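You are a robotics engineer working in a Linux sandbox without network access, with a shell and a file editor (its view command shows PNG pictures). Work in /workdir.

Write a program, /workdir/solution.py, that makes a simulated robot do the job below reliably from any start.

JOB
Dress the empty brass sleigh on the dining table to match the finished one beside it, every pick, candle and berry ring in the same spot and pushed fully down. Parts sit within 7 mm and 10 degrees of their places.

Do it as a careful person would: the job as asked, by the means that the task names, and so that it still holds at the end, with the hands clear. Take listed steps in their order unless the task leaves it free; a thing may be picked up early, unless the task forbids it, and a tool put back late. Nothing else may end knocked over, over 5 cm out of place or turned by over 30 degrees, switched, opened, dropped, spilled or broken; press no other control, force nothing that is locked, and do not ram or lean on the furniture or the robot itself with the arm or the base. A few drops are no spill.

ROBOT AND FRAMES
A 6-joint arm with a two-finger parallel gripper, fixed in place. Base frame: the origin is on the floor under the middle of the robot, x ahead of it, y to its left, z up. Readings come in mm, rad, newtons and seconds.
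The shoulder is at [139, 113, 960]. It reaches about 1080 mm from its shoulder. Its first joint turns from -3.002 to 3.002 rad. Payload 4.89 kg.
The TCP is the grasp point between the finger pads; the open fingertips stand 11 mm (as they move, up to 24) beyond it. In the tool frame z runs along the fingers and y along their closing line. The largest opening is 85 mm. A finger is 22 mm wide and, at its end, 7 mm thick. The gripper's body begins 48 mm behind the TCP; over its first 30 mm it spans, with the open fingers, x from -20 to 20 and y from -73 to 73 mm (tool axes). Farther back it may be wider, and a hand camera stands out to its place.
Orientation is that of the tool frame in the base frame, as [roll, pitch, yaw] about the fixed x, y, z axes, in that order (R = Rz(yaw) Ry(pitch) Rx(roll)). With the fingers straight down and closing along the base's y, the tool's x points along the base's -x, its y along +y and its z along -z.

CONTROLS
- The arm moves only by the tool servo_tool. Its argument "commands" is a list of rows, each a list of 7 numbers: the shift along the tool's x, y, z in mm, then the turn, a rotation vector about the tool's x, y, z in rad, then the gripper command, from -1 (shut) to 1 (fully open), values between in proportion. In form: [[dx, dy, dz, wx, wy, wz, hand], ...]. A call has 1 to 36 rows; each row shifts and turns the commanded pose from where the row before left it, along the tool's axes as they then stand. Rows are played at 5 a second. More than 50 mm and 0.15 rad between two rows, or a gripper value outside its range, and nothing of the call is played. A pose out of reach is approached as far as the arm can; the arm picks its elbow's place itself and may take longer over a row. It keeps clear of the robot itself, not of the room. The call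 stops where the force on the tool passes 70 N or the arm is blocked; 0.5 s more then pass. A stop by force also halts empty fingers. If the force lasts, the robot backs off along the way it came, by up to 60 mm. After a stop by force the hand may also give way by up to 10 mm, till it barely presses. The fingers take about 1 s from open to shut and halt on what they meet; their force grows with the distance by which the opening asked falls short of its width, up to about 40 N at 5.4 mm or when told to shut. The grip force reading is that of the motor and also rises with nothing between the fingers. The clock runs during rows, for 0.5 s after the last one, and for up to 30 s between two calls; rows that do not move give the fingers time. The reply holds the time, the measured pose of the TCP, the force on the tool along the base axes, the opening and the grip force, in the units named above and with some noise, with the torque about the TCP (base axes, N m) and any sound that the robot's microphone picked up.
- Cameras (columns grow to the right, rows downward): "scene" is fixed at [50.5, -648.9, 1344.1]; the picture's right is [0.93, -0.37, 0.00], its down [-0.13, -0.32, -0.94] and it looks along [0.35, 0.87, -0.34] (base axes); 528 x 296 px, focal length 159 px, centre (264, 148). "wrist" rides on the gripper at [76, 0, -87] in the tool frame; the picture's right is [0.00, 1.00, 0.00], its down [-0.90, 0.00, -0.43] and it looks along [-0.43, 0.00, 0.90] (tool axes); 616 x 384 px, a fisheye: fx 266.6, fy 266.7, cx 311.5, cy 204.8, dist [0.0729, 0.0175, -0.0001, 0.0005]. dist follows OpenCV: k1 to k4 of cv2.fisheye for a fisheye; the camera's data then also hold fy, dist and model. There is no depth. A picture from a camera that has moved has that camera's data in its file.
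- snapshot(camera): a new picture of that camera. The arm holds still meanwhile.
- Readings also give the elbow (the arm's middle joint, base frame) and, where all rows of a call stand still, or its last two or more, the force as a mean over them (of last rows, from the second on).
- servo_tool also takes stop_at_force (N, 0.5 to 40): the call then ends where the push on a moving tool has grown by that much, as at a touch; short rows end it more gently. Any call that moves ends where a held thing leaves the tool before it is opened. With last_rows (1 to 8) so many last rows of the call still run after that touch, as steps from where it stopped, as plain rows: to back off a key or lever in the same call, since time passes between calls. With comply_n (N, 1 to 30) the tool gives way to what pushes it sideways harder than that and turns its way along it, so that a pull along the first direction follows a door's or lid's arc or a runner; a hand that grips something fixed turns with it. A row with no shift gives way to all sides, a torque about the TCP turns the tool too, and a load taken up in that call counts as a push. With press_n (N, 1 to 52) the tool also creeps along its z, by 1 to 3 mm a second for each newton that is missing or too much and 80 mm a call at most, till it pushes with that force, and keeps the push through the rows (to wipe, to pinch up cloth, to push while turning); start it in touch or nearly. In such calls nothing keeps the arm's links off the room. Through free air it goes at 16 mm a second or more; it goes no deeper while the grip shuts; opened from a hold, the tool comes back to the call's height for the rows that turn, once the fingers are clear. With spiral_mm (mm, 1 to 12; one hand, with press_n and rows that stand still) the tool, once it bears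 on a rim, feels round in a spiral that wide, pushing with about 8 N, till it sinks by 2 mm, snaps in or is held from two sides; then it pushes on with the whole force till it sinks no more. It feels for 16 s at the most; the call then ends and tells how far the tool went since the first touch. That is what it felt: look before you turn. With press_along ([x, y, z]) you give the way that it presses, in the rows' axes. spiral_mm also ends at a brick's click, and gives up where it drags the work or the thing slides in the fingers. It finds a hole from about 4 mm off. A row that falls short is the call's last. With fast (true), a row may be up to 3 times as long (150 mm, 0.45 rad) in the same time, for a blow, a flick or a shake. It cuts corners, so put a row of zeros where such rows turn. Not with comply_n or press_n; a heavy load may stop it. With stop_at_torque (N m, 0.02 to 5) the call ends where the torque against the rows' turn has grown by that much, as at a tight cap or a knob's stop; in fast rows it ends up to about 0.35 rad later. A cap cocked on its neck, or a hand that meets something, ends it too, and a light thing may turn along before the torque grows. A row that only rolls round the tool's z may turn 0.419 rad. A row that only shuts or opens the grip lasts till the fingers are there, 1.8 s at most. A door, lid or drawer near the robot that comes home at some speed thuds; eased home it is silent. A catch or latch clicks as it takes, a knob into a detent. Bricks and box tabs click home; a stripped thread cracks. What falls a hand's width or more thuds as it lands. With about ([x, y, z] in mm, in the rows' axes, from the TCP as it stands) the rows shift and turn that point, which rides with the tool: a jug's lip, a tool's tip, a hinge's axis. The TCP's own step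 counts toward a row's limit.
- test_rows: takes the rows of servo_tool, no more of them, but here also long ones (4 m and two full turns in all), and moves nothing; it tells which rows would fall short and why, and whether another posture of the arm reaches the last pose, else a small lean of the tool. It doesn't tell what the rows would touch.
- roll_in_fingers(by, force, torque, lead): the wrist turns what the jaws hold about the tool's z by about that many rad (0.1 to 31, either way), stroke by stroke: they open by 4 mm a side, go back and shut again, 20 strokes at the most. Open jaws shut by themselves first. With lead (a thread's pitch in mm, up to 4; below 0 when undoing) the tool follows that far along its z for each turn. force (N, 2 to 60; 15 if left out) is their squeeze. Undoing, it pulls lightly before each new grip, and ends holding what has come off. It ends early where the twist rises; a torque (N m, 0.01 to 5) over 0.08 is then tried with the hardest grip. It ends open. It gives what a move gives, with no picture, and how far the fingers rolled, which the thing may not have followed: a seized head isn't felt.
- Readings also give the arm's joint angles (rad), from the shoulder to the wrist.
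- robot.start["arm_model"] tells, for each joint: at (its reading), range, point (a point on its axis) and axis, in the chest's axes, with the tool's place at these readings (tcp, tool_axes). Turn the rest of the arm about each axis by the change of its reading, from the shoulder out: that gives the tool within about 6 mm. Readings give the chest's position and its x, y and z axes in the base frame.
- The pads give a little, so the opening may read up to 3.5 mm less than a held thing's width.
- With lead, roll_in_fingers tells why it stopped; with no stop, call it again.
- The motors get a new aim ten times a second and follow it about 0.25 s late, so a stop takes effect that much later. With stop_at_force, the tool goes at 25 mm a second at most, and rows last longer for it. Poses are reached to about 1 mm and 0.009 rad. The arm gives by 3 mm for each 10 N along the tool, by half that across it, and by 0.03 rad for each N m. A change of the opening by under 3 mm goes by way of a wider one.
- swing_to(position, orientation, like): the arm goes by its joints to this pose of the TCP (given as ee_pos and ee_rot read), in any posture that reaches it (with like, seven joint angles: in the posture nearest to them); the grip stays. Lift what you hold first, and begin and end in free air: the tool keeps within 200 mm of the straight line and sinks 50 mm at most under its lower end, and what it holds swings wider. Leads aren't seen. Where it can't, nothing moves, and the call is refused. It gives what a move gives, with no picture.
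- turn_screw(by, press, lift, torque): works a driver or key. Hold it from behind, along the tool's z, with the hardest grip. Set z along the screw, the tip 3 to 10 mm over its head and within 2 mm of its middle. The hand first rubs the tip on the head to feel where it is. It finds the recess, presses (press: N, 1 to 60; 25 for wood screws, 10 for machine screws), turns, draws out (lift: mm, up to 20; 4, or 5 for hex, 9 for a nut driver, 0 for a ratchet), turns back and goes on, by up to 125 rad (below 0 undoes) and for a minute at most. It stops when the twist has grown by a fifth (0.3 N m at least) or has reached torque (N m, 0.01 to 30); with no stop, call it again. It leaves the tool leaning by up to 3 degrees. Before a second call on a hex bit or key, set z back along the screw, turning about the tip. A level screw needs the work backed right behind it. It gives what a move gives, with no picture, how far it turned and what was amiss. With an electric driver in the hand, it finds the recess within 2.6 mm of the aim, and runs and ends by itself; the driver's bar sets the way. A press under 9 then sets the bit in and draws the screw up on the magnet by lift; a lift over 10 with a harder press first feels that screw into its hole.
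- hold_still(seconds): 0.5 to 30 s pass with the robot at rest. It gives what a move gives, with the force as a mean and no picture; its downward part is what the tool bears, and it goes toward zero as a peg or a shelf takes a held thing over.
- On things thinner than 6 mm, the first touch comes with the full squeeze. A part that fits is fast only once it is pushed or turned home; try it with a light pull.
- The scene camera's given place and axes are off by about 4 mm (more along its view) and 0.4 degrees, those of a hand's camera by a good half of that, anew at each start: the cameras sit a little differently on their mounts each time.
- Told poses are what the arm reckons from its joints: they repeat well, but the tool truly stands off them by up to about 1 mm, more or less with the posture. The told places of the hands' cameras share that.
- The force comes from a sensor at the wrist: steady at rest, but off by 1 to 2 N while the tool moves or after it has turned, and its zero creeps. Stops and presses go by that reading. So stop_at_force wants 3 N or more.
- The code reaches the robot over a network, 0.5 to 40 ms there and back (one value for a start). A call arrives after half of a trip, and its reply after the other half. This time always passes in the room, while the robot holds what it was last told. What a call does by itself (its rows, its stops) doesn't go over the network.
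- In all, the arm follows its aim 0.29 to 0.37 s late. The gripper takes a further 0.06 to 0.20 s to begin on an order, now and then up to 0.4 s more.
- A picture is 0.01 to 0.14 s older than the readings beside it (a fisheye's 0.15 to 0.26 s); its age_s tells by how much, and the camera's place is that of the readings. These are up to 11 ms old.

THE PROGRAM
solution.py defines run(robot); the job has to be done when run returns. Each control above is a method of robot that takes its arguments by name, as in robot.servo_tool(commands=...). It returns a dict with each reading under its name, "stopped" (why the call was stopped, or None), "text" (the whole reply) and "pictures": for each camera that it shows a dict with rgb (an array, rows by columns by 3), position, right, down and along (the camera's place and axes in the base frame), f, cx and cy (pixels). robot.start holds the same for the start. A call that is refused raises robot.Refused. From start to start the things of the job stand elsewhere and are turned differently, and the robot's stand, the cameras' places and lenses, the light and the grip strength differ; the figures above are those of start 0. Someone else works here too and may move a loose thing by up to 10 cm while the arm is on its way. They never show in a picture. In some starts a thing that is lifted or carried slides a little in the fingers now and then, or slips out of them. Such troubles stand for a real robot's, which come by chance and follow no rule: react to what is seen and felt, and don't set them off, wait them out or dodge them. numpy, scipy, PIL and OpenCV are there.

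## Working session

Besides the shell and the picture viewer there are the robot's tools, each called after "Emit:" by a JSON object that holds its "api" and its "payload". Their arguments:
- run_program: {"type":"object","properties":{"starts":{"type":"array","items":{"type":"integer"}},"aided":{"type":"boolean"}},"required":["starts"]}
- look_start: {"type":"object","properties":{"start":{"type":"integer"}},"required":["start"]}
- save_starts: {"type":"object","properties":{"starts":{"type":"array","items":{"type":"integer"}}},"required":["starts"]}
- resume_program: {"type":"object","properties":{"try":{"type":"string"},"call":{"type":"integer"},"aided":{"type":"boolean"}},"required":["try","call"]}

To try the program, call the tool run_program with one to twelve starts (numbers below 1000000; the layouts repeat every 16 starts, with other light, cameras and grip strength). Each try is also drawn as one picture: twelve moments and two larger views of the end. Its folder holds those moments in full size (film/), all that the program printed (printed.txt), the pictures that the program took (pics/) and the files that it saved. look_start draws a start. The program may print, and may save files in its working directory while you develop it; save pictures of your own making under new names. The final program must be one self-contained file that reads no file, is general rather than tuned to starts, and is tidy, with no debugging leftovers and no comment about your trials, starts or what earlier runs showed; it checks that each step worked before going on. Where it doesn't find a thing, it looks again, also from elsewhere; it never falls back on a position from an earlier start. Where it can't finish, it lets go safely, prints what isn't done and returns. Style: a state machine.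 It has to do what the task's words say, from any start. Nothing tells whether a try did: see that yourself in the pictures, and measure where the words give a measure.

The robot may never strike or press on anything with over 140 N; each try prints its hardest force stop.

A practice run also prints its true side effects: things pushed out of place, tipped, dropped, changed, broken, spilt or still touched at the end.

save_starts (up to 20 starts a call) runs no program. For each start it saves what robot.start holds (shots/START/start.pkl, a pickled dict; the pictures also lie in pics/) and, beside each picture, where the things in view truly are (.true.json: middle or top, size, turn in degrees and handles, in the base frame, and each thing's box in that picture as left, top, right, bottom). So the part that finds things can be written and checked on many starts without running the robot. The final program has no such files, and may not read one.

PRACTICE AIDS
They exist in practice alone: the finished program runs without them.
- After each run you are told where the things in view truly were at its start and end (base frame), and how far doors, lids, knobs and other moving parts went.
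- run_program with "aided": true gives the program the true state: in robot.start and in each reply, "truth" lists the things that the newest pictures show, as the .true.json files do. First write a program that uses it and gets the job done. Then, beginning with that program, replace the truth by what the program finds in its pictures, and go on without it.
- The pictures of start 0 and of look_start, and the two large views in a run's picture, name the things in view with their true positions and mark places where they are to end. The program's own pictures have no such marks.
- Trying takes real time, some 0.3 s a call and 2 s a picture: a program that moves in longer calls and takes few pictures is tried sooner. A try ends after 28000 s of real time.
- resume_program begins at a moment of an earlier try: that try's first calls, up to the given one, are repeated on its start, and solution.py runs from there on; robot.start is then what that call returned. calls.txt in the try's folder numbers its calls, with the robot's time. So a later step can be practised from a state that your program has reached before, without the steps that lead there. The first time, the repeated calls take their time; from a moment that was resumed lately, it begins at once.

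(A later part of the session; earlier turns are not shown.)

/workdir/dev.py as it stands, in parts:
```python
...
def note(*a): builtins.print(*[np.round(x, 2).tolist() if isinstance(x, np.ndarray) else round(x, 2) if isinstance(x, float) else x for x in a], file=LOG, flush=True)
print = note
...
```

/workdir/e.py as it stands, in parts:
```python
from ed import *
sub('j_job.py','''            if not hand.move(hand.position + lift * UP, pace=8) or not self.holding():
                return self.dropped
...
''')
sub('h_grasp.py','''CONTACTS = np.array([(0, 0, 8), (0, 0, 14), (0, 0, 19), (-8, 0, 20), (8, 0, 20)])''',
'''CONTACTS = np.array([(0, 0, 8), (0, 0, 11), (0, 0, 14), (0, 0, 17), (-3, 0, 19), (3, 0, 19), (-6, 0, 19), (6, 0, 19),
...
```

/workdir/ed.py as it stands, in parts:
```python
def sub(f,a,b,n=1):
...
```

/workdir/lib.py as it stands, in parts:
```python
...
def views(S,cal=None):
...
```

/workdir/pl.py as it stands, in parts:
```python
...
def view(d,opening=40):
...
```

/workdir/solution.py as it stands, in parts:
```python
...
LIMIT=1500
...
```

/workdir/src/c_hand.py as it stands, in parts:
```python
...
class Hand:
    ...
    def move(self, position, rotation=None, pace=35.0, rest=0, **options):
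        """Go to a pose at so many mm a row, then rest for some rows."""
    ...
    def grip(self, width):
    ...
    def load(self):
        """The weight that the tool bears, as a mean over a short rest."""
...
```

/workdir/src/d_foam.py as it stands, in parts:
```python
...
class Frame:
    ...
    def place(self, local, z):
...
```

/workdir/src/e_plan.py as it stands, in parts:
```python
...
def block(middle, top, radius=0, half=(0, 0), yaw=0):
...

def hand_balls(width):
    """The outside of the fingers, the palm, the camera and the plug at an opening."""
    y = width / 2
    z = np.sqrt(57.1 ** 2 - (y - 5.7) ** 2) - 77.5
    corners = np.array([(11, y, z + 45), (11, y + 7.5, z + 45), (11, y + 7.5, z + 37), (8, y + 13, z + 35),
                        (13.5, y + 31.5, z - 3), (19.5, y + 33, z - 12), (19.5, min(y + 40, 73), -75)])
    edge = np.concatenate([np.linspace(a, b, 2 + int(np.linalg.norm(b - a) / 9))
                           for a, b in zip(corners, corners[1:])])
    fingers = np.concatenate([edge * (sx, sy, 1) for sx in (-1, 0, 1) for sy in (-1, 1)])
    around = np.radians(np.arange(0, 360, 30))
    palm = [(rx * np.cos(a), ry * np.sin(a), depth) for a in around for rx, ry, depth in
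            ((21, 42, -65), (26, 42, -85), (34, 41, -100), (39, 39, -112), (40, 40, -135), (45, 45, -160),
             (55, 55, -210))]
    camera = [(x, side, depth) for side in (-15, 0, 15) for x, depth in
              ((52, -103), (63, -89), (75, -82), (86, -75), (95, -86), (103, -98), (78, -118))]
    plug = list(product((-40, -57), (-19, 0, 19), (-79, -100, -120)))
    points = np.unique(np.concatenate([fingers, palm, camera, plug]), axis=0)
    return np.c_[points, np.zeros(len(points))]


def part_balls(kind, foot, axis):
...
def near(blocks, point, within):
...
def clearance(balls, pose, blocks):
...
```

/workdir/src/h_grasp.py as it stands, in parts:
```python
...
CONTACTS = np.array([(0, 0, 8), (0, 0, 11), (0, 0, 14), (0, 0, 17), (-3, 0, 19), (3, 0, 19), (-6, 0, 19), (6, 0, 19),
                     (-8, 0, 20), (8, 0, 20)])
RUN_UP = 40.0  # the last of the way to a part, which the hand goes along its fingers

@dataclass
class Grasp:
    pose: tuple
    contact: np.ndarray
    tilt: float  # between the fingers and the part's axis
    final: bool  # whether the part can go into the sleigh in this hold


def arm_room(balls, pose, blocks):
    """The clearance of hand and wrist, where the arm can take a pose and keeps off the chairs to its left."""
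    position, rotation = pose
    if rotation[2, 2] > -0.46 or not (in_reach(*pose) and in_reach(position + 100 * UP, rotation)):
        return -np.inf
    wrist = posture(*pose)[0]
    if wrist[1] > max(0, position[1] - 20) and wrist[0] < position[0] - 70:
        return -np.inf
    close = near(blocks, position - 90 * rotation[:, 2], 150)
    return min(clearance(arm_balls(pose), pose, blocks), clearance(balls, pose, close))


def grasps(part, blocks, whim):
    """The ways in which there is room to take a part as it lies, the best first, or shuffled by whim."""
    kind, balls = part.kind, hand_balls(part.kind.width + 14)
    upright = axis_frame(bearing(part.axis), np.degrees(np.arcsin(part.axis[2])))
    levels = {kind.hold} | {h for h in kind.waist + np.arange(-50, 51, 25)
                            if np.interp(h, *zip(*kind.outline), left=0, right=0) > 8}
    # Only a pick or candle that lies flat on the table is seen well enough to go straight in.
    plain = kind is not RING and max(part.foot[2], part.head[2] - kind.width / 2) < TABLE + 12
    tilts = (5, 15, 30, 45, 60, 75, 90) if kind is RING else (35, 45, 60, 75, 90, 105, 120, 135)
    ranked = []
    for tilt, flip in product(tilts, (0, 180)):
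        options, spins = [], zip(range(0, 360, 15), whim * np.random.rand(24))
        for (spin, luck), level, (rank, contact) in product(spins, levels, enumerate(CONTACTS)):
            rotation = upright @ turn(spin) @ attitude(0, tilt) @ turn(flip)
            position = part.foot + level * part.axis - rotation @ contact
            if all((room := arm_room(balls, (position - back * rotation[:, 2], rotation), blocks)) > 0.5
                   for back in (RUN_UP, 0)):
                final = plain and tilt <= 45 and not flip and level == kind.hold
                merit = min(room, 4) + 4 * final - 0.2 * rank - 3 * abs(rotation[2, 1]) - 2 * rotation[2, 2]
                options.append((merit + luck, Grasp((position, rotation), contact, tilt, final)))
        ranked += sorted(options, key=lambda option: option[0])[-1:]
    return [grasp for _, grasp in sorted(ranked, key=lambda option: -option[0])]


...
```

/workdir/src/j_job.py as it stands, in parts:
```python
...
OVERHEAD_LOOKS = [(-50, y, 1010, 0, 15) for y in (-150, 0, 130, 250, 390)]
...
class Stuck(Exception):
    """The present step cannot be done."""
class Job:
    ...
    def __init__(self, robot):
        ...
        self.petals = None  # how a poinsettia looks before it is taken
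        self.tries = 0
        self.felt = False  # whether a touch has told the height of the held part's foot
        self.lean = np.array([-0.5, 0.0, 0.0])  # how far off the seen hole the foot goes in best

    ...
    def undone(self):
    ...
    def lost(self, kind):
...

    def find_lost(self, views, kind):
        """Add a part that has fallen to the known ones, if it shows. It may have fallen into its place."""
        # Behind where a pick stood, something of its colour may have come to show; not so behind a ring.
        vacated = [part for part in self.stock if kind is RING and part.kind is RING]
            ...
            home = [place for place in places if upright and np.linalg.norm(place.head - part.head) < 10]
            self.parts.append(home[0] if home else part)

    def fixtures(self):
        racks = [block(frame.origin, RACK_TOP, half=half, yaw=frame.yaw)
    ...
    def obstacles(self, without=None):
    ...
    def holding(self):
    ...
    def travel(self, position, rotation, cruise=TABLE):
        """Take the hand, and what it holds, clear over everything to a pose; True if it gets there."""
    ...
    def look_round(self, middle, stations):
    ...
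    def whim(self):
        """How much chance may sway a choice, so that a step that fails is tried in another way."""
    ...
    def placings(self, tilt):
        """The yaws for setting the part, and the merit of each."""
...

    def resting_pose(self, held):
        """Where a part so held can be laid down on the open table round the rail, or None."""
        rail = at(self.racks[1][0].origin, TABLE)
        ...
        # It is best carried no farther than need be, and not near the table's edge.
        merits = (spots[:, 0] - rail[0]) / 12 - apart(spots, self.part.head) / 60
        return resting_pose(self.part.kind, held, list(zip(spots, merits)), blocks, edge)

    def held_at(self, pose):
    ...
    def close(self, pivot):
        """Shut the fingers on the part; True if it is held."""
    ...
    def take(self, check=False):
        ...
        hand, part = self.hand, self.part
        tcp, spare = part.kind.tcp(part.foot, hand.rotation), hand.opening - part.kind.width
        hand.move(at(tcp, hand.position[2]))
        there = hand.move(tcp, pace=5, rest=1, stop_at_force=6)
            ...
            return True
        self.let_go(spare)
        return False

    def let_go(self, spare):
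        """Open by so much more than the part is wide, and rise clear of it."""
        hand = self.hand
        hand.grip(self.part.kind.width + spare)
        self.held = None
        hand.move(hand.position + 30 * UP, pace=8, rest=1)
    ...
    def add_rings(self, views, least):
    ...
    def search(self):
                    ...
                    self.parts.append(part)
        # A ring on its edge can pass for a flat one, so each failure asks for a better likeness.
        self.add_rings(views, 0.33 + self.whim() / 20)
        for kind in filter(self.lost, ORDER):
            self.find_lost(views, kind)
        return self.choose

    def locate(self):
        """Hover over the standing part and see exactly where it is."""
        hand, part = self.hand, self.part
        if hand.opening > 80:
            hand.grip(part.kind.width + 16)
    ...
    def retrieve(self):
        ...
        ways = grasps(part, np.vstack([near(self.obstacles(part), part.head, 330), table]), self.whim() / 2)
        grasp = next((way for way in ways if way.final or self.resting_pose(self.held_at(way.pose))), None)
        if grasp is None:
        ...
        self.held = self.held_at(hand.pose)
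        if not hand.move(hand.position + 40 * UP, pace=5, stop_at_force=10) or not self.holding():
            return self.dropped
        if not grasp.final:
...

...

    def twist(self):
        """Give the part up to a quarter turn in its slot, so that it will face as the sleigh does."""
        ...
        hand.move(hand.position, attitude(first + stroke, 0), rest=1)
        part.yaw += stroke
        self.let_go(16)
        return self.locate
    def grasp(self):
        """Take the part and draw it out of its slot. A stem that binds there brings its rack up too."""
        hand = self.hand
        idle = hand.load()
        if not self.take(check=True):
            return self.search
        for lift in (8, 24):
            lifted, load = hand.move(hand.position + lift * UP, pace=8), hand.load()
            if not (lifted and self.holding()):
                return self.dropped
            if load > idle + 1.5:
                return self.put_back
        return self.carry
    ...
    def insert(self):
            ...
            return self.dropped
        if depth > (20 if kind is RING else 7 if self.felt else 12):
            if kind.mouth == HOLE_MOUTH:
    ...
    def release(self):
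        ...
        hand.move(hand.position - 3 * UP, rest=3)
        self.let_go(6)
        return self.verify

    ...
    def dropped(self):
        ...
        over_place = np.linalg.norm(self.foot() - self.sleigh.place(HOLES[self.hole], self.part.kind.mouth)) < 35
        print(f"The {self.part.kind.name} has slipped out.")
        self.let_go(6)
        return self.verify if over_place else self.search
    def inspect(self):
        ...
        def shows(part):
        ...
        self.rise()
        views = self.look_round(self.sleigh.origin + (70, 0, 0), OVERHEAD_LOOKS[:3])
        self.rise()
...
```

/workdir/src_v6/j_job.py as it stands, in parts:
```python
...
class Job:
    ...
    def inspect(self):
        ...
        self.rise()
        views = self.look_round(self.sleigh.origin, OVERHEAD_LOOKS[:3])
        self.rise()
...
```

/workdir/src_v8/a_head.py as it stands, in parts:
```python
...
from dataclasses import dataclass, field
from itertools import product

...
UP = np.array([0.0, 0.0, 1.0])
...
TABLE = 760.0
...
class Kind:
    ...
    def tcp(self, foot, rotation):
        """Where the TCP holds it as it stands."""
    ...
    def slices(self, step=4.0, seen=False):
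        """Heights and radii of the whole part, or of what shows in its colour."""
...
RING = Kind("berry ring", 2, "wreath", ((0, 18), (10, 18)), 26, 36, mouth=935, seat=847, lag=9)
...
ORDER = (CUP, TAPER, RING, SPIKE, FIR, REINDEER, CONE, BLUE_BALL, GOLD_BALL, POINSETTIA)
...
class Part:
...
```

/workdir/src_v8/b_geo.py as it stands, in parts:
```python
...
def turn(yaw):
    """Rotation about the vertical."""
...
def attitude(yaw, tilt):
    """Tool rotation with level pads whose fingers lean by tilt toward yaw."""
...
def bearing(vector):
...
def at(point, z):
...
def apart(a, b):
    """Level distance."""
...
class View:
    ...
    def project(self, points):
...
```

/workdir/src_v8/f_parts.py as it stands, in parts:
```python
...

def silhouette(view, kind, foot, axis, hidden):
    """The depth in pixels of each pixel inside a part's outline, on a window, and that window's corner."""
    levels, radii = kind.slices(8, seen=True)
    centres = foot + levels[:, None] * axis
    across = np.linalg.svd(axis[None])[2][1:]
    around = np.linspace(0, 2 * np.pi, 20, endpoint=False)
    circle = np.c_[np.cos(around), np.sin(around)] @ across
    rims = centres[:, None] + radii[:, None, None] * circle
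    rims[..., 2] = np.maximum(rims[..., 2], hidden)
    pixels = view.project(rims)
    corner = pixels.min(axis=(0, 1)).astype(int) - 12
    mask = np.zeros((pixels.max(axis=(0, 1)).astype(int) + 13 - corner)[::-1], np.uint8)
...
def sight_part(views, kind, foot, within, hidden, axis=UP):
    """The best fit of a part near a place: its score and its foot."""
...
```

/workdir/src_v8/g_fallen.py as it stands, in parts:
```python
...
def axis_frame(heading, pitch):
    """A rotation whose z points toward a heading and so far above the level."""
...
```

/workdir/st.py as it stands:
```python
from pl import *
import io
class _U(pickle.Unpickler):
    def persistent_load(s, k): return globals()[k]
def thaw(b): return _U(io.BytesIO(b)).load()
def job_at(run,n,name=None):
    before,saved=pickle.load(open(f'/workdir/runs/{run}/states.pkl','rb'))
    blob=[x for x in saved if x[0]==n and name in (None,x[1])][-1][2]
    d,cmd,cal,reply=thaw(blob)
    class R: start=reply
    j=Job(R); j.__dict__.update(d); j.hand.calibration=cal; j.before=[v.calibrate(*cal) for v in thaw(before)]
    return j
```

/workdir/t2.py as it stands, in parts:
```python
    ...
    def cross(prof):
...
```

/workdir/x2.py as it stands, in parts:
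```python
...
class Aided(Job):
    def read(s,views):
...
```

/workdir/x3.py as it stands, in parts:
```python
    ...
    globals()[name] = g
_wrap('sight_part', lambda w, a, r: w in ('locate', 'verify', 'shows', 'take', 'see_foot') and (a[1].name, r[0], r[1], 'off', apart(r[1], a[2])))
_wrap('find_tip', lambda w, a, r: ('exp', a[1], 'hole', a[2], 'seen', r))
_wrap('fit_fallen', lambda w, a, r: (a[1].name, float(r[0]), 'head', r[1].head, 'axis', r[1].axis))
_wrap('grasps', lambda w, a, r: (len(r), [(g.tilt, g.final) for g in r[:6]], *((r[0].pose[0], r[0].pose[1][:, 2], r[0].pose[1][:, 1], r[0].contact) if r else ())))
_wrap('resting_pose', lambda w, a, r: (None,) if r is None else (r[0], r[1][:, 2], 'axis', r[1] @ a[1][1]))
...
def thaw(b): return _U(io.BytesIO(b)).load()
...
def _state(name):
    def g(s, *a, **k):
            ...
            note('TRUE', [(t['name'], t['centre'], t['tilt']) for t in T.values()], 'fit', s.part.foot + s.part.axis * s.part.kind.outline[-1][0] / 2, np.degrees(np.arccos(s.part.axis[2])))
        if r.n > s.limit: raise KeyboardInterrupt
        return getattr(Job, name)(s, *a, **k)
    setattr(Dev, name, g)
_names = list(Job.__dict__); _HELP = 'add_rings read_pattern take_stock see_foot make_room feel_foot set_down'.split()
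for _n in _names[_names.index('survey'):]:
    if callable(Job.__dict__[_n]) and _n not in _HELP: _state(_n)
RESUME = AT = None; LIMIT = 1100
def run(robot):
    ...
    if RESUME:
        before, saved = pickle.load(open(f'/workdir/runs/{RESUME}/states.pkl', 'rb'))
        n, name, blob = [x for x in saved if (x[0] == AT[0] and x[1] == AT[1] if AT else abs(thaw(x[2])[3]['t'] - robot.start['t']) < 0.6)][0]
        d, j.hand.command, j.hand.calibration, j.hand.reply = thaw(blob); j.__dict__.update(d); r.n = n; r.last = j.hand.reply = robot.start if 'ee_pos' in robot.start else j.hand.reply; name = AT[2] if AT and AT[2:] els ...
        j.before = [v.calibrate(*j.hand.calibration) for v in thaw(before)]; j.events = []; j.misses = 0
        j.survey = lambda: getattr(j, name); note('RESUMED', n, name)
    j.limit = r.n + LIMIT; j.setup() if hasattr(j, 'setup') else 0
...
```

View /workdir/v/a.png

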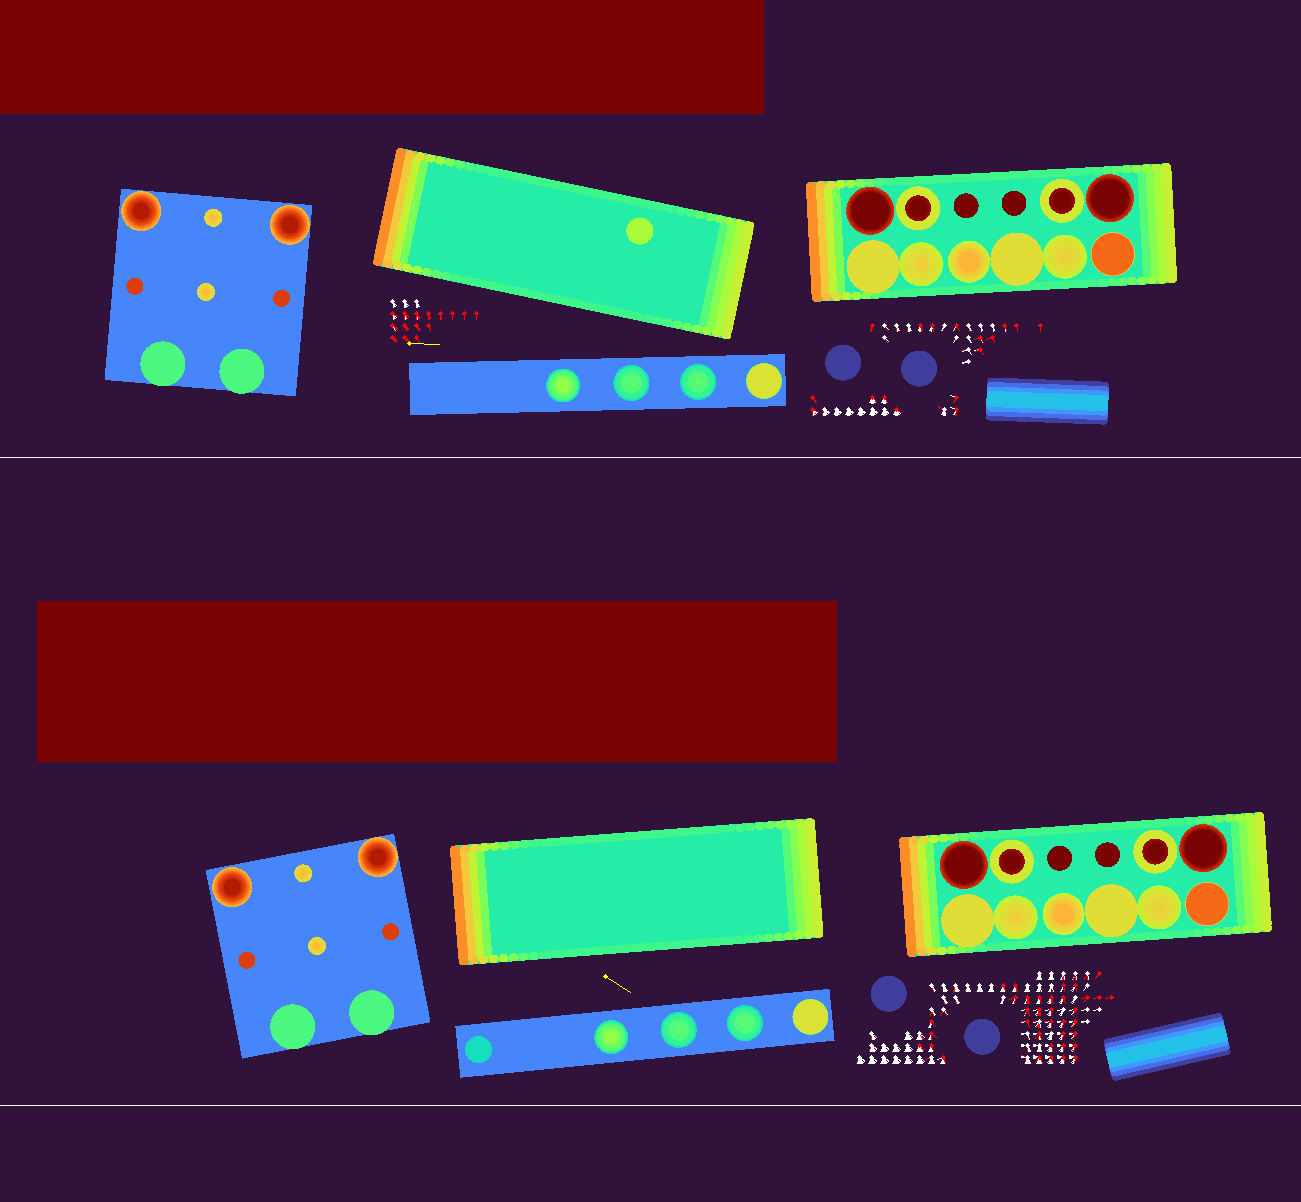

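View /workdir/start0/pics/000_scene.png

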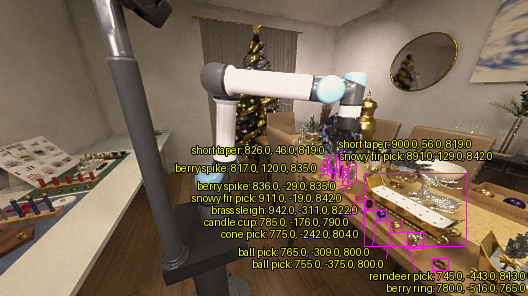

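```bash
cd /workdir && cp -r src src_v9 && python3 - <<'E'
from ed import *
between('h_grasp.py','@dataclass\nclass Grasp','def arm_room','''@dataclass
class Grasp:
    pose: tuple
    opening: float
    contact: np.ndarray
    tilt: float  # between the fingers and the part's axis, if the part can go into the sleigh in this hold


''')
between('h_grasp.py','def grasps','def resting_pose','''def attitudes(part):
    """Groups of tool rotations for taking a part, each with its tilt to the part's axis and its flip.

    The first groups close square on that axis. The last, which have no tilt, pinch the head whichever way.
    """
    upright = axis_frame(bearing(part.axis), np.degrees(np.arcsin(part.axis[2])))
    spins = [turn(spin) for spin in range(0, 360, 15)]
    tilts = (5, 15, 30, 45, 60, 75, 90) if part.kind is RING else (35, 45, 60, 75, 90, 105, 120, 135)
    for tilt, flip in product(tilts, (0, 180)):
        yield tilt, flip, [upright @ spin @ attitude(0, tilt) @ turn(flip) for spin in spins]
    for lean in (0, 12, 25):
        yield None, 0, [attitude(yaw, lean) @ spin for yaw in range(0, 360 if lean else 1, 45) for spin in spins]


def span(skin, pose):
    """The middle and the width, along the closing line, of those points that come between the fingers."""
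    x, y, z = ((skin - pose[0]) @ pose[1]).T
    between = y[(abs(x) < 14) & (z < 24)]
    return (between.max() + between.min()) / 2, np.ptp(between) if z.min() > -30 else np.inf


def grasps(part, blocks, whim):
    """The ways in which there is room to take a part as it lies, the best first, or shuffled by whim."""
    kind = part.kind
    skin = rims(part.foot, part.axis, *kind.slices()).reshape(-1, 3)
    levels = {kind.hold} | {h for h in kind.waist + np.arange(-50, 51, 25)
                            if np.interp(h, *zip(*kind.outline), left=0, right=0) > 8}
    # Only a pick or candle that lies flat on the table is seen well enough to go straight in.
    plain = kind is not RING and max(part.foot[2], part.head[2] - kind.width / 2) < TABLE + 12
    ranked = []
    for tilt, flip, rotations in attitudes(part):
        options, chances = [], zip(rotations, whim * np.random.rand(len(rotations)))
        for (rotation, luck), level, (rank, contact) in product(chances, levels if tilt else [kind.waist],
                                                                enumerate(CONTACTS)):
            position = part.foot + level * part.axis - rotation @ contact
            middle, width = (0, kind.width) if tilt else span(skin, (position, rotation))
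            pose = position + middle * rotation[:, 1], rotation
            if width < 71 and (room := room_to_take(width + 14, pose, blocks)) > 0.5:
                final = plain and tilt in (35, 45) and not flip and level == kind.hold
                merit = min(room, 4) - 0.2 * rank - 3 * abs(rotation[2, 1]) - 2 * rotation[2, 2] + 4 * final
                merit -= 0 if tilt else 2 + width / 20
                options.append((merit + luck, Grasp(pose, width + 14, contact, tilt if final else None)))
        ranked += sorted(options, key=lambda option: option[0])[-1:]
    return [grasp for _, grasp in sorted(ranked, key=lambda option: -option[0])]


''')
sub('h_grasp.py','''def attitudes(part):''','''def room_to_take(opening, pose, blocks):
    """The room for the open hand at a pose, and on its run up to it."""
    balls = hand_balls(round(opening))
    room = arm_room(balls, pose, blocks)
    return min(room, arm_room(balls, (pose[0] - RUN_UP * pose[1][:, 2], pose[1]), blocks)) if room > 0 else room


def attitudes(part):''')
between('h_grasp.py','def resting_pose',None,'''def resting_pose(kind, held, opening, spots, blocks, edge):
    """The pose at which the hand best lays what it holds on one of some spots, each with its merit; or None.

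    A ring is laid flat, anything else on its side and so that the hand can get at its head.
    """
    across = UP - held[1][2] * held[1]
    across /= np.linalg.norm(across)
    own = np.array([across, np.cross(held[1], across), held[1]])
    hand, body = hand_balls(opening), part_balls(kind, *held)
    best, choice = -np.inf, None
    for pitch, heading, spin in product((90, 72, 55) if kind is RING else (10,), range(0, 360, 10), (0, 180)):
        rotation = axis_frame(heading, pitch) @ turn(spin) @ own
        centres = body[:, :3] @ rotation.T
        bottom = np.min(centres[:, 2] - body[:, 3] * np.cos(np.radians(pitch)))
        fall = max(bottom - np.min(hand[:, :3] @ rotation[2]), 0)
        again = attitude(0, 30) if kind is RING else axis_frame(heading, 0) @ attitude(0, 45)
        for spot, merit in spots if fall < 15 else ():
            pose = spot - at(centres.mean(axis=0), bottom - fall), rotation
            room, around = arm_room(hand, pose, blocks), clearance(body, pose, np.vstack([blocks, edge]))
            if room > 2 and around > 5:
                head = at(pose[0] + rotation @ (held[0] + kind.hold * held[1]), TABLE + min(kind.width / 2, 18))
                later = room_to_take(kind.width + 14, (head - 14 * again[:, 2], again), blocks)
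                merit += min(room, 8) + min(around, 30) / 3 + 3 * np.clip(later, -3, 10) - fall / 3 + pitch / 4
                if merit > best:
                    best, choice = merit, pose
    return choice


''')
sub('e_plan.py','def hand_balls(width):','@lru_cache(256)\ndef hand_balls(width):')
sub('a_head.py','from itertools import product','from functools import lru_cache\nfrom itertools import product')
# shared rims
sub('f_parts.py','''def silhouette(view, kind, foot, axis, hidden):
    """The depth in pixels of each pixel inside a part's outline, on a window, and that window's corner."""
    levels, radii = kind.slices(8, seen=True)
    centres = foot + levels[:, None] * axis
    across = np.linalg.svd(axis[None])[2][1:]
    around = np.linspace(0, 2 * np.pi, 20, endpoint=False)
    circle = np.c_[np.cos(around), np.sin(around)] @ across
    rims = centres[:, None] + radii[:, None, None] * circle
    rims[..., 2] = np.maximum(rims[..., 2], hidden)
    pixels = view.project(rims)
''','''def skin_of(foot, axis, levels, radii):
    """Rings of points on a part's surface."""
    around = np.linspace(0, 2 * np.pi, 20, endpoint=False)
    circle = np.c_[np.cos(around), np.sin(around)] @ np.linalg.svd(axis[None])[2][1:]
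    return (foot + levels[:, None] * axis)[:, None] + radii[:, None, None] * circle


def silhouette(view, kind, foot, axis, hidden):
    """The depth in pixels of each pixel inside a part's outline, on a window, and that window's corner."""
    skin = skin_of(foot, axis, *kind.slices(8, seen=True))
    skin[..., 2] = np.maximum(skin[..., 2], hidden)
    pixels = view.project(skin)
''')
sub('h_grasp.py','skin = rims(part.foot','skin = skin_of(part.foot')
# job
sub('j_job.py','''    def resting_pose(self, held):
''','''    def resting_pose(self, held, opening):
''')
sub('j_job.py','''        merits = (spots[:, 0] - rail[0]) / 12 - apart(spots, self.part.head) / 60
        return resting_pose(self.part.kind, held, list(zip(spots, merits)), blocks, edge)
''','''        merits = (spots[:, 0] - rail[0]) / 15 - apart(spots, self.part.head) / 100
        return resting_pose(self.part.kind, held, opening, list(zip(spots, merits)), blocks, edge)
''')
between('j_job.py','        grasp = next((way for way in ways','    def twist','''        grasp = next((way for way in ways if way.tilt or self.resting_pose(self.held_at(way.pose), way.opening)), None)
        if grasp is None:
            raise Stuck(f"there is no room to take the {part.kind.name}")
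        position, rotation = grasp.pose
        self.rise()
        hand.grip(grasp.opening)
        if self.travel(position - RUN_UP * rotation[:, 2], rotation):
            hand.move(position, pace=4, rest=1, stop_at_force=5)
        if not (np.linalg.norm(hand.position - position) < 6 and self.close(grasp.contact)):
            self.let_go(grasp.opening)
            return self.search
        self.held = self.held_at(hand.pose)
        if not hand.move(hand.position + 40 * UP, pace=5, stop_at_force=10) or not self.holding():
            return self.dropped
        if not grasp.tilt:
            return self.lay_down
        yaws, merits = self.placings(grasp.tilt)
        self.tilt, self.place_yaw = grasp.tilt, yaws[merits.argmax()]
        return self.carry

    def lay_down(self):
        """Lay the held part on the open table, or else where it was taken, to take it anew from there."""
        hand, opening = self.hand, max(self.hand.opening, self.part.kind.width) + 14
        position, rotation = self.resting_pose(self.held, opening) or self.source
        with suppress(Stuck):
            self.travel(position + 25 * UP, rotation)
        if not self.holding():
            return self.dropped
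        hand.move(at(hand.position, position[2] - 2), pace=4, stop_at_force=10)
        self.let_go(opening)
        return self.search

''')
sub('j_job.py','''        tcp, spare = part.kind.tcp(part.foot, hand.rotation), hand.opening - part.kind.width
''','''        tcp, opening = part.kind.tcp(part.foot, hand.rotation), hand.opening
''')
sub('j_job.py','''        self.let_go(spare)
        return False

    def let_go(self, spare):
        """Open by so much more than the part is wide, and rise clear of it."""
        hand = self.hand
        hand.grip(self.part.kind.width + spare)
''','''        self.let_go(opening)
        return False

    def let_go(self, opening):
        """Open the fingers, and rise clear of the part."""
        hand = self.hand
        hand.grip(opening)
''')
sub('j_job.py','''        part.yaw += stroke
        self.let_go(16)''','''        part.yaw += stroke
        self.let_go(part.kind.width + 16)''')
sub('j_job.py','''stop_at_force=10)
        self.let_go(16)''','''stop_at_force=10)
        self.let_go(self.part.kind.width + 16)''')
sub('j_job.py','''rest=3)
        self.let_go(6)''','''rest=3)
        self.let_go(kind.width + 6)''')
sub('j_job.py','''has slipped out.")
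        self.let_go(6)''','''has slipped out.")
        self.let_go(max(self.hand.opening, self.part.kind.width) + 6)''')
# weighing
sub('j_job.py','''        idle = hand.load()
''','')
sub('j_job.py','''            lifted, load = hand.move(hand.position + lift * UP, pace=8), hand.load()
            if not (lifted and self.holding()):
                return self.dropped
            if load > idle + 1.5:
''','''            lifted = hand.move(hand.position + lift * UP, pace=8)
            self.loads.append(hand.load())
            if not (lifted and self.holding()):
                return self.dropped
            if self.loads[-1] > np.median(self.loads[-9:]) + 1.7:
''')
sub('j_job.py','''        self.tries = 0
        self.felt''','''        self.loads = [0.5, 0.5]  # what the parts have weighed
        self.tries = 0
        self.felt''')
# insertion depth
sub('j_job.py','''        if depth > (20 if kind is RING else 7 if self.felt else 12):''','''        if depth > (20 if kind is RING else 7 if self.felt else kind.mouth - kind.seat - 7):''')
# search
sub('j_job.py','''        # A ring on its edge can pass for a flat one, so each failure asks for a better likeness.
        self.add_rings(views, 0.33 + self.whim() / 20)
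        for kind in filter(self.lost, ORDER):
            self.find_lost(views, kind)
        return self.choose
''','''        # A ring on its edge can pass for a flat one, so each failure asks for a better likeness.
        self.add_rings(views, 0.33 + (self.whim() / 20 if self.part.kind is RING else 0))
        if self.lost(self.part.kind) and (self.part.kind, self.hole) in self.undone():
            self.find_at_hole(views[3:6])
        # A small part can pass for a piece of a larger one, so the larger are looked for first.
        for kind in sorted(ORDER, key=lambda kind: -kind.width):
            while self.lost(kind) and self.find_lost(views, kind):
                pass
        return self.choose
''')
sub('j_job.py','''    def find_lost(self, views, kind):
        """Add a part that has fallen to the known ones, if it shows. It may have fallen into its place."""
''','''    def find_at_hole(self, views):
        """Add the part in work to the known ones, if it stands at its hole, fully down or not."""
        seated = self.seated(self.part.kind, self.hole)
        rises = (0,) if seated.kind is RING else (-8, 0, 12, 24)
        sights = {rise: sight_part(views, seated.kind, seated.foot + rise * UP, 8, seated.hidden) for rise in rises}
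        rise = max(rises, key=lambda rise: sights[rise][0])
        score, foot = sights[rise]
        if score > 0.2 and rise >= 0 and apart(foot, seated.foot) < 7:
            self.parts.append(Part(seated.kind, foot, seated.hidden, self.sleigh.yaw) if rise else seated)

    def find_lost(self, views, kind):
        """Add a part that has fallen, perhaps into its place, to the known ones; True if it shows."""
''')
sub('j_job.py','''            self.parts.append(home[0] if home else part)
''','''            self.parts.append(home[0] if home else part)
        return part is not None
''')
sub('j_job.py','self.look_round(self.sleigh.origin + (70, 0, 0), OVERHEAD_LOOKS[:3])','self.look_round(self.sleigh.origin, OVERHEAD_LOOKS[:3])')
E
grep -n "let_go(\|\.final" src/*.py x3.py; sed -i 's/(g.tilt, g.final) for g in r\[:6\]/(g.tilt, round(g.opening)) for g in r[:6]/' x3.py
cat > t92.py <<'E'
from st import *
import sys,time
for run,n in [a.split('@') for a in sys.argv[1:]]:
    j=job_at(run,int(n),'retrieve'); part=j.part
    table = block(j.racks[1][0].origin + (380, 0, 0), TABLE - 2.5, half=(500, 1000))
    t=time.time(); ways=grasps(part,np.vstack([near(j.obstacles(part), part.head, 330), table]),0); print(run,part.kind.name,part.head,part.axis,len(ways),round(time.time()-t))
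    for w in ways[:3]:
        t=time.time(); held=j.held_at(w.pose); r=j.resting_pose(held,w.opening)
        print('  ',w.tilt,round(w.opening),w.contact,'z',w.pose[1][:,2],'y',w.pose[1][:,1],'->',r and (r[0],r[1]@held[1]),round(time.time()-t))
E
python3 t92.py 041_start100@102 041_start102@87 041_start103@172 041_start103@557 041_start101@113 041_start101@163
```

```text
src/j_job.py:271:        self.let_go(opening)
src/j_job.py:274:    def let_go(self, opening):
src/j_job.py:431:            self.let_go(grasp.opening)
src/j_job.py:451:        self.let_go(opening)
src/j_job.py:463:        self.let_go(part.kind.width + 16)
src/j_job.py:484:        self.let_go(self.part.kind.width + 16)
src/j_job.py:615:        self.let_go(kind.width + 6)
src/j_job.py:650:        self.let_go(max(self.hand.opening, self.part.kind.width) + 6)
x3.py:12:_wrap('grasps', lambda w, a, r: (len(r), [(g.tilt, g.final) for g in r[:6]], *((r[0].pose[0], r[0].pose[1][:, 2], r[0].pose[1][:, 1], r[0].contact) if r else ())))
041_start100 candle cup [ 686.33 -188.43  798.45] [-0.01  0.43  0.9 ] 2 5
   None 47 [-3  0 19] z [ 0.  0. -1.] y [0. 1. 0.] -> (array([ 646.93, -596.64,  798.09]), array([-0.75, -0.63,  0.17])) 4
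   None 50 [-3  0 19] z [ 0.15  0.15 -0.98] y [-0.01  0.99  0.15] -> (array([ 649.07, -594.77,  799.08]), array([-0.75, -0.63,  0.17])) 4
041_start102 candle cup [ 725.48 -254.06  773.8 ] [0.54 0.84 0.03] 3 6
   None 57 [ 0  0 11] z [ 0.21  0.   -0.98] y [ 0. -1.  0.] -> (array([ 654.88, -577.01,  788.55]), array([-0.85,  0.49,  0.17])) 4
   None 61 [-3  0 19] z [ 0.  0. -1.] y [0. 1. 0.] -> (array([ 656.72, -579.9 ,  793.19]), array([-0.85,  0.49,  0.17])) 4
   None 50 [-3  0 19] z [ 0.42  0.   -0.91] y [ 0.23 -0.97  0.11] -> (array([ 640.35, -546.88,  793.81]), array([-0.49, -0.85,  0.17])) 4
041_start103 candle cup [692.64   7.56 773.93] [ 0.26 -0.96  0.04] 3 7
   None 61 [0 0 8] z [ 0.  0. -1.] y [-0.71  0.71  0.  ] -> (array([ 688.72, -560.13,  783.99]), array([-0.98,  0.  ,  0.17])) 6
   None 50 [ 0  0 14] z [-0.15 -0.15 -0.98] y [ 0.86 -0.5  -0.05] -> (array([ 674.16, -560.47,  788.97]), array([-0.85,  0.49,  0.17])) 6
   None 61 [ 0  0 11] z [-0.3  -0.3  -0.91] y [ 0.71 -0.71  0.  ] -> (array([ 676.84, -561.37,  791.08]), array([-0.63, -0.75,  0.17])) 5
041_start103 poinsettia [806.25 -48.15 790.81] [0.8  0.48 0.36] 2 6
   None 80 [ 0  0 17] z [ 0.42  0.   -0.91] y [-0.64 -0.71 -0.3 ] -> (array([ 785.29, -495.38,  795.68]), array([-0.63, -0.75,  0.17])) 8
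   None 44 [-8  0 20] z [ 0.15 -0.15 -0.98] y [0.86 0.5  0.05] -> (array([ 769.31, -505.  ,  803.99]), array([-0.93,  0.34,  0.17])) 8
041_start101 candle cup [757.59 -58.53 774.04] [0.02 1.   0.05] 10 7
   None 41 [-8  0 20] z [ 0.    0.05 -1.  ] y [ 1.   -0.02  0.  ] -> (array([ 674.2 , -510.93,  797.68]), array([-0.85,  0.49,  0.17])) 3
   None 41 [-8  0 20] z [-0.01 -0.21 -0.98] y [ 1.   -0.02 -0.  ] -> (array([765.6 , -54.03, 795.82]), array([-0.85, -0.49,  0.17])) 3
   None 41 [ 8  0 20] z [ 0.    0.05 -1.  ] y [-1.    0.02  0.  ] -> (array([ 674.2 , -483.38,  797.68]), array([-0.85, -0.49,  0.17])) 3
041_start101 candle cup [768.11 -48.22 774.  ] [-0.76 -0.65  0.04] 15 8
   None 41 [ 0  0 11] z [-0.03 -0.03 -1.  ] y [ 0.65 -0.76  0.  ] -> (array([ 679.67, -480.22,  787.43]), array([-0.85, -0.49,  0.17])) 4
   None 41 [ 0  0 11] z [-0.03 -0.03 -1.  ] y [-0.65  0.76  0.  ] -> (array([ 679.67, -514.09,  787.43]), array([-0.85,  0.49,  0.17])) 5
   None 41 [ 0  0 14] z [ 0.17  0.14 -0.98] y [ 0.65 -0.76  0.  ] -> (array([ 683.96, -479.82,  789.33]), array([-0.75, -0.63,  0.17])) 3
```

```bash
cd /workdir && python3 - <<'E'
from ed import *
sub('h_grasp.py','min(room, 4) - 0.2 * rank','min(room, 4) - 0.35 * rank')
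sub('h_grasp.py','0 if tilt else 2 + width / 20','0 if tilt else 1 + width / 25')
s=open('x3.py').read()
a=s.index("        before, saved = pickle.load"); b=s.index("        d, j.hand.command")
s=s[:a]+'''        def gap(x): q = thaw(x[2])[3]; return abs(q['t'] - robot.start['t']) + np.linalg.norm(np.subtract(q['ee_pos'], robot.start['ee_pos']))
        cands = []
        for run_ in ([RESUME] if isinstance(RESUME, str) else RESUME):
            before, saved = pickle.load(open(f'/workdir/runs/{run_}/states.pkl', 'rb'))
            x = [x for x in saved if x[0] == AT[0] and x[1] == AT[1]][0] if AT else min(saved, key=gap)
            cands.append((0 if AT else gap(x), run_, x))
        _, run_, (n, name, blob) = min(cands, key=lambda c: c[0]); before = pickle.load(open(f'/workdir/runs/{run_}/states.pkl', 'rb'))[0]; note('FROM', run_, _)
'''+s[b:]
s=s.replace("        if r.n > s.limit: raise KeyboardInterrupt\n","        if r.n > s.limit or (RESUME and UNTIL and name == 'choose' and s.goal not in s.undone()): raise KeyboardInterrupt\n")
s=s.replace("RESUME = AT = None;","RESUME = AT = UNTIL = None;").replace("        j.survey = lambda","        j.goal = j.part.kind, j.hole; j.survey = lambda")
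s=s.replace("and s.goal not in s.undone())","and not any(p.fallen for p in s.parts) and not s.lost(s.goal[0]) and s.goal not in s.undone())")
s=s.replace("'add_rings read_pattern","'find_at_hole add_rings read_pattern")
s=s.replace("w in ('locate', 'verify', 'shows', 'take', 'see_foot')","w in ('locate', 'verify', 'shows', 'take', 'see_foot', 'find_at_hole', '<dictcomp>XX')")
open('x3.py','w').write(s)
E
cat > xl.py <<'E'
RESUME=['041_start100','041_start101','041_start102','041_start103','041_start105']; UNTIL=True; LIMIT=260
E
./mk.sh dev.py x3.py xl.py; for x in 100:100,102 101:111,113 102:85,87 103:170,172; do sed -n ${x#*:}p runs/041_start${x%:*}/calls.txt; done
```

```text
100 133.6 s snapshot
101 135.5 s servo_tool
102 135.5 s snapshot
111 147.7 s snapshot
112 149.6 s servo_tool
113 149.6 s snapshot
85 110.8 s snapshot
86 112.4 s servo_tool
87 112.5 s snapshot
170 214.7 s snapshot
171 216.5 s servo_tool
172 216.5 s snapshot
```

Emit:
{"api": "resume_program", "payload": {"try": "041_start100", "call": 101, "aided": true}}

```text
start 100: the program ran to its end; ended at 708 s after 284 calls; force stops 0; side effects: none; picture: runs/042_start100/film.png
truly, at the start (base frame, mm): brass sleigh middle [756.0, -258.0, 822.0], turned -91.0 degrees; poinsettia pick middle [650.0, 117.0, 797.0], turned -98.0 degrees; poinsettia pick middle [639.0, 38.0, 797.0], turned -98.0 degrees; berry spike middle [730.0, 141.0, 835.0], turned -98.0 degrees; berry spike middle [709.0, -7.0, 835.0], turned -98.0 degrees; snowy fir pick middle [804.0, 131.0, 842.0], turned -98.0 degrees; short taper middle [719.0, 68.0, 819.0], turned -98.0 degrees; short taper middle [793.0, 58.0, 819.0], turned -98.0 degrees; snowy fir pick middle [784.0, -18.0, 842.0],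 turned -98.0 degrees; candle cup middle [652.0, -99.0, 790.0], turned -90.0 degrees; candle cup middle [652.0, -166.0, 790.0], turned -90.0 degrees; cone pick middle [652.0, -233.0, 804.0], turned -90.0 degrees; ball pick middle [652.0, -300.0, 800.0], turned -90.0 degrees; ball pick middle [653.0, -367.0, 800.0], turned -90.0 degrees; reindeer pick middle [653.0, -435.0, 813.0], turned -90.0 degrees; berry ring middle [671.0, -511.0, 765.0], turned -59.0 degrees
truly, at the end (base frame, mm): brass sleigh middle [756.0, -258.0, 822.0], turned -91.0 degrees; snowy fir pick middle [784.0, -18.0, 842.0], turned -98.0 degrees; candle cup middle [783.0, -328.0, 822.0], turned -103.0 degrees; candle cup middle [652.0, -601.0, 773.0], turned 20.0 degrees; cone pick middle [652.0, -233.0, 804.0], turned -90.0 degrees; ball pick middle [652.0, -300.0, 800.0], turned -90.0 degrees; ball pick middle [653.0, -367.0, 800.0], turned -90.0 degrees; reindeer pick middle [653.0, -436.0, 813.0], turned -90.0 degrees; berry ring middle [671.0, -511.0, 765.0], turned -59.0 degrees; berry ring middle [598.0, -497.0, 765.0], turned 40.0 degrees; finished centerpiece middle [791.0, -704.0, 856.0], turned -85.0 degrees; tent card middle [612.0, -784.0, 781.0], turned -111.0 degrees
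FAILED KeyboardInterrupt() candle cup 15 retr:e cup lay_:e cup sear retr:e cup lay_:e cup sear retr:e cup lay_:e cup sear retr:e cup lay_:e cup sear retr:e cup lay_:e cup sear
```

Emit:
{"api": "resume_program", "payload": {"try": "041_start102", "call": 86, "aided": true}}

```text
start 102: the program ran to its end; ended at 651 s after 286 calls; force stops 0; side effects: none; picture: runs/043_start102/film.png
truly, at the start (base frame, mm): brass sleigh middle [810.0, -288.0, 822.0], turned -86.0 degrees; poinsettia pick middle [675.0, 61.0, 797.0], turned -79.0 degrees; poinsettia pick middle [690.0, -18.0, 797.0], turned -79.0 degrees; berry spike middle [744.0, 108.0, 835.0], turned -79.0 degrees; berry spike middle [771.0, -39.0, 835.0], turned -79.0 degrees; snowy fir pick middle [818.0, 122.0, 842.0], turned -79.0 degrees; short taper middle [756.0, 35.0, 819.0], turned -79.0 degrees; short taper middle [830.0, 49.0, 819.0], turned -79.0 degrees; snowy fir pick middle [845.0, -26.0, 842.0], turned -79.0 degrees; candle cup middle [652.0, -126.0, 790.0], turned -85.0 degrees; candle cup middle [658.0, -193.0, 790.0], turned -85.0 degrees; cone pick middle [665.0, -260.0, 804.0], turned -85.0 degrees; ball pick middle [671.0, -327.0, 800.0], turned -85.0 degrees; ball pick middle [677.0, -393.0, 800.0], turned -85.0 degrees; reindeer pick middle [684.0, -462.0, 813.0], turned -85.0 degrees; berry ring middle [707.0, -537.0, 765.0], turned -88.0 degrees
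truly, at the end (base frame, mm): brass sleigh middle [810.0, -288.0, 822.0], turned -86.0 degrees; poinsettia pick middle [675.0, 61.0, 797.0], turned -79.0 degrees; poinsettia pick middle [690.0, -18.0, 797.0], turned -79.0 degrees; berry spike middle [744.0, 108.0, 835.0], turned -79.0 degrees; berry spike middle [771.0, -39.0, 835.0], turned -79.0 degrees; snowy fir pick middle [818.0, 122.0, 842.0], turned -79.0 degrees; short taper middle [756.0, 35.0, 819.0], turned -79.0 degrees; short taper middle [830.0, 49.0, 819.0], turned -79.0 degrees; snowy fir pick middle [845.0, -26.0, 842.0], turned -79.0 degrees; candle cup middle [843.0, -355.0, 822.0], turned -111.0 degrees; candle cup middle [657.0, -520.0, 773.0], turned -60.0 degrees; cone pick middle [665.0, -260.0, 804.0], turned -85.0 degrees; ball pick middle [671.0, -327.0, 800.0], turned -85.0 degrees; ball pick middle [677.0, -393.0, 800.0], turned -85.0 degrees; reindeer pick middle [684.0, -462.0, 813.0], turned -85.0 degrees; berry ring middle [707.0, -537.0, 765.0], turned -88.0 degrees
FAILED KeyboardInterrupt() candle cup 15 retr:e cup lay_:e cup sear retr:e cup lay_:e cup sear retr:e cup lay_:e cup sear retr:e cup lay_:e cup sear retr:e cup lay_:e cup sear
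```

Emit:
{"api": "resume_program", "payload": {"try": "041_start103", "call": 171, "aided": true}}

```text
start 103: the program ran to its end; ended at 713 s after 266 calls; force stops 0; side effects: none; picture: runs/044_start103/film.png
truly, at the start (base frame, mm): brass sleigh middle [857.0, -232.0, 822.0], turned -86.0 degrees; poinsettia pick middle [739.0, 65.0, 797.0], turned -99.0 degrees; berry spike middle [832.0, 165.0, 835.0], turned -99.0 degrees; berry spike middle [808.0, 18.0, 835.0], turned -99.0 degrees; snowy fir pick middle [906.0, 153.0, 842.0], turned -99.0 degrees; short taper middle [819.0, 92.0, 819.0], turned -99.0 degrees; short taper middle [893.0, 80.0, 819.0], turned -99.0 degrees; snowy fir pick middle [882.0, 5.0, 842.0], turned -99.0 degrees; candle cup middle [696.0, -109.0, 790.0], turned -88.0 degrees; candle cup middle [699.0, -176.0, 790.0], turned -88.0 degrees; cone pick middle [701.0, -243.0, 804.0], turned -88.0 degrees; ball pick middle [703.0, -310.0, 800.0], turned -88.0 degrees; ball pick middle [706.0, -377.0, 800.0], turned -88.0 degrees; reindeer pick middle [708.0, -445.0, 813.0], turned -88.0 degrees; berry ring middle [706.0, -507.0, 765.0], turned 167.0 degrees; berry ring middle [681.0, -628.0, 765.0], turned 73.0 degrees
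truly, at the end (base frame, mm): brass sleigh middle [857.0, -232.0, 822.0], turned -86.0 degrees; berry spike middle [832.0, 165.0, 835.0], turned -99.0 degrees; berry spike middle [808.0, 18.0, 835.0], turned -99.0 degrees; snowy fir pick middle [906.0, 153.0, 842.0], turned -99.0 degrees; short taper middle [819.0, 92.0, 819.0], turned -99.0 degrees; short taper middle [893.0, 80.0, 819.0], turned -99.0 degrees; snowy fir pick middle [882.0, 5.0, 842.0], turned -99.0 degrees; candle cup middle [789.0, -503.0, 773.0], turned -40.0 degrees; candle cup middle [890.0, -299.0, 822.0], turned -71.0 degrees; cone pick middle [701.0, -244.0, 804.0], turned -88.0 degrees; ball pick middle [703.0, -311.0, 800.0], turned -88.0 degrees; ball pick middle [706.0, -378.0, 800.0], turned -88.0 degrees; reindeer pick middle [708.0, -446.0, 813.0], turned -88.0 degrees; berry ring middle [706.0, -507.0, 765.0], turned 167.0 degrees; berry ring middle [681.0, -628.0, 765.0], turned 73.0 degrees; tent card middle [767.0, -624.0, 781.0], turned -65.0 degrees
FAILED KeyboardInterrupt() candle cup 15 retr:e cup lay_:e cup sear retr:e cup lay_:e cup sear retr:e cup lay_:e cup sear retr:e cup lay_:e cup sear retr:e cup lay_:e cup sear
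```

Emit:
{"api": "resume_program", "payload": {"try": "041_start101", "call": 112, "aided": true}}

```text
start 101: the program ran to its end; ended at 656 s after 262 calls; force stops 0; side effects: sl cup is still touched; picture: runs/045_start101/film.png
truly, at the start (base frame, mm): brass sleigh middle [855.0, -216.0, 822.0], turned -102.0 degrees; poinsettia pick middle [735.0, 191.0, 797.0], turned -95.0 degrees; poinsettia pick middle [729.0, 111.0, 797.0], turned -95.0 degrees; berry spike middle [814.0, 219.0, 835.0], turned -95.0 degrees; berry spike middle [801.0, 70.0, 835.0], turned -95.0 degrees; snowy fir pick middle [889.0, 213.0, 842.0], turned -95.0 degrees; short taper middle [807.0, 145.0, 819.0], turned -95.0 degrees; short taper middle [882.0, 139.0, 819.0], turned -95.0 degrees; snowy fir pick middle [877.0, 63.0, 842.0], turned -95.0 degrees; candle cup middle [712.0, -79.0, 790.0], turned -89.0 degrees; candle cup middle [714.0, -146.0, 790.0], turned -89.0 degrees; cone pick middle [715.0, -213.0, 804.0], turned -89.0 degrees; ball pick middle [717.0, -280.0, 800.0], turned -89.0 degrees; ball pick middle [718.0, -347.0, 800.0], turned -89.0 degrees; reindeer pick middle [720.0, -415.0, 813.0], turned -89.0 degrees; berry ring middle [737.0, -492.0, 765.0], turned 57.0 degrees
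truly, at the end (base frame, mm): brass sleigh middle [855.0, -216.0, 822.0], turned -102.0 degrees; poinsettia pick middle [735.0, 191.0, 797.0], turned -95.0 degrees; poinsettia pick middle [729.0, 111.0, 797.0], turned -95.0 degrees; berry spike middle [814.0, 219.0, 835.0], turned -95.0 degrees; berry spike middle [801.0, 70.0, 835.0], turned -95.0 degrees; snowy fir pick middle [889.0, 213.0, 842.0], turned -95.0 degrees; short taper middle [807.0, 145.0, 819.0], turned -95.0 degrees; short taper middle [882.0, 139.0, 819.0], turned -95.0 degrees; snowy fir pick middle [877.0, 63.0, 842.0], turned -95.0 degrees; candle cup middle [694.0, -520.0, 813.0], turned 66.0 degrees; candle cup middle [869.0, -289.0, 822.0], turned -99.0 degrees; ball pick middle [718.0, -347.0, 800.0], turned -89.0 degrees; reindeer pick middle [720.0, -415.0, 813.0], turned -89.0 degrees; berry ring middle [737.0, -492.0, 765.0], turned 57.0 degrees; berry ring middle [731.0, -568.0, 765.0], turned 140.0 degrees; tent card middle [702.0, -692.0, 781.0], turned -95.0 degrees
FAILED KeyboardInterrupt() candle cup 15 retr:e cup lay_:e cup sear retr:e cup lay_:e cup sear retr:e cup lay_:e cup sear retr:e cup lay_:e cup sear retr:e cup lay_:e cup sear retr:e cup lay_:e cup
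```

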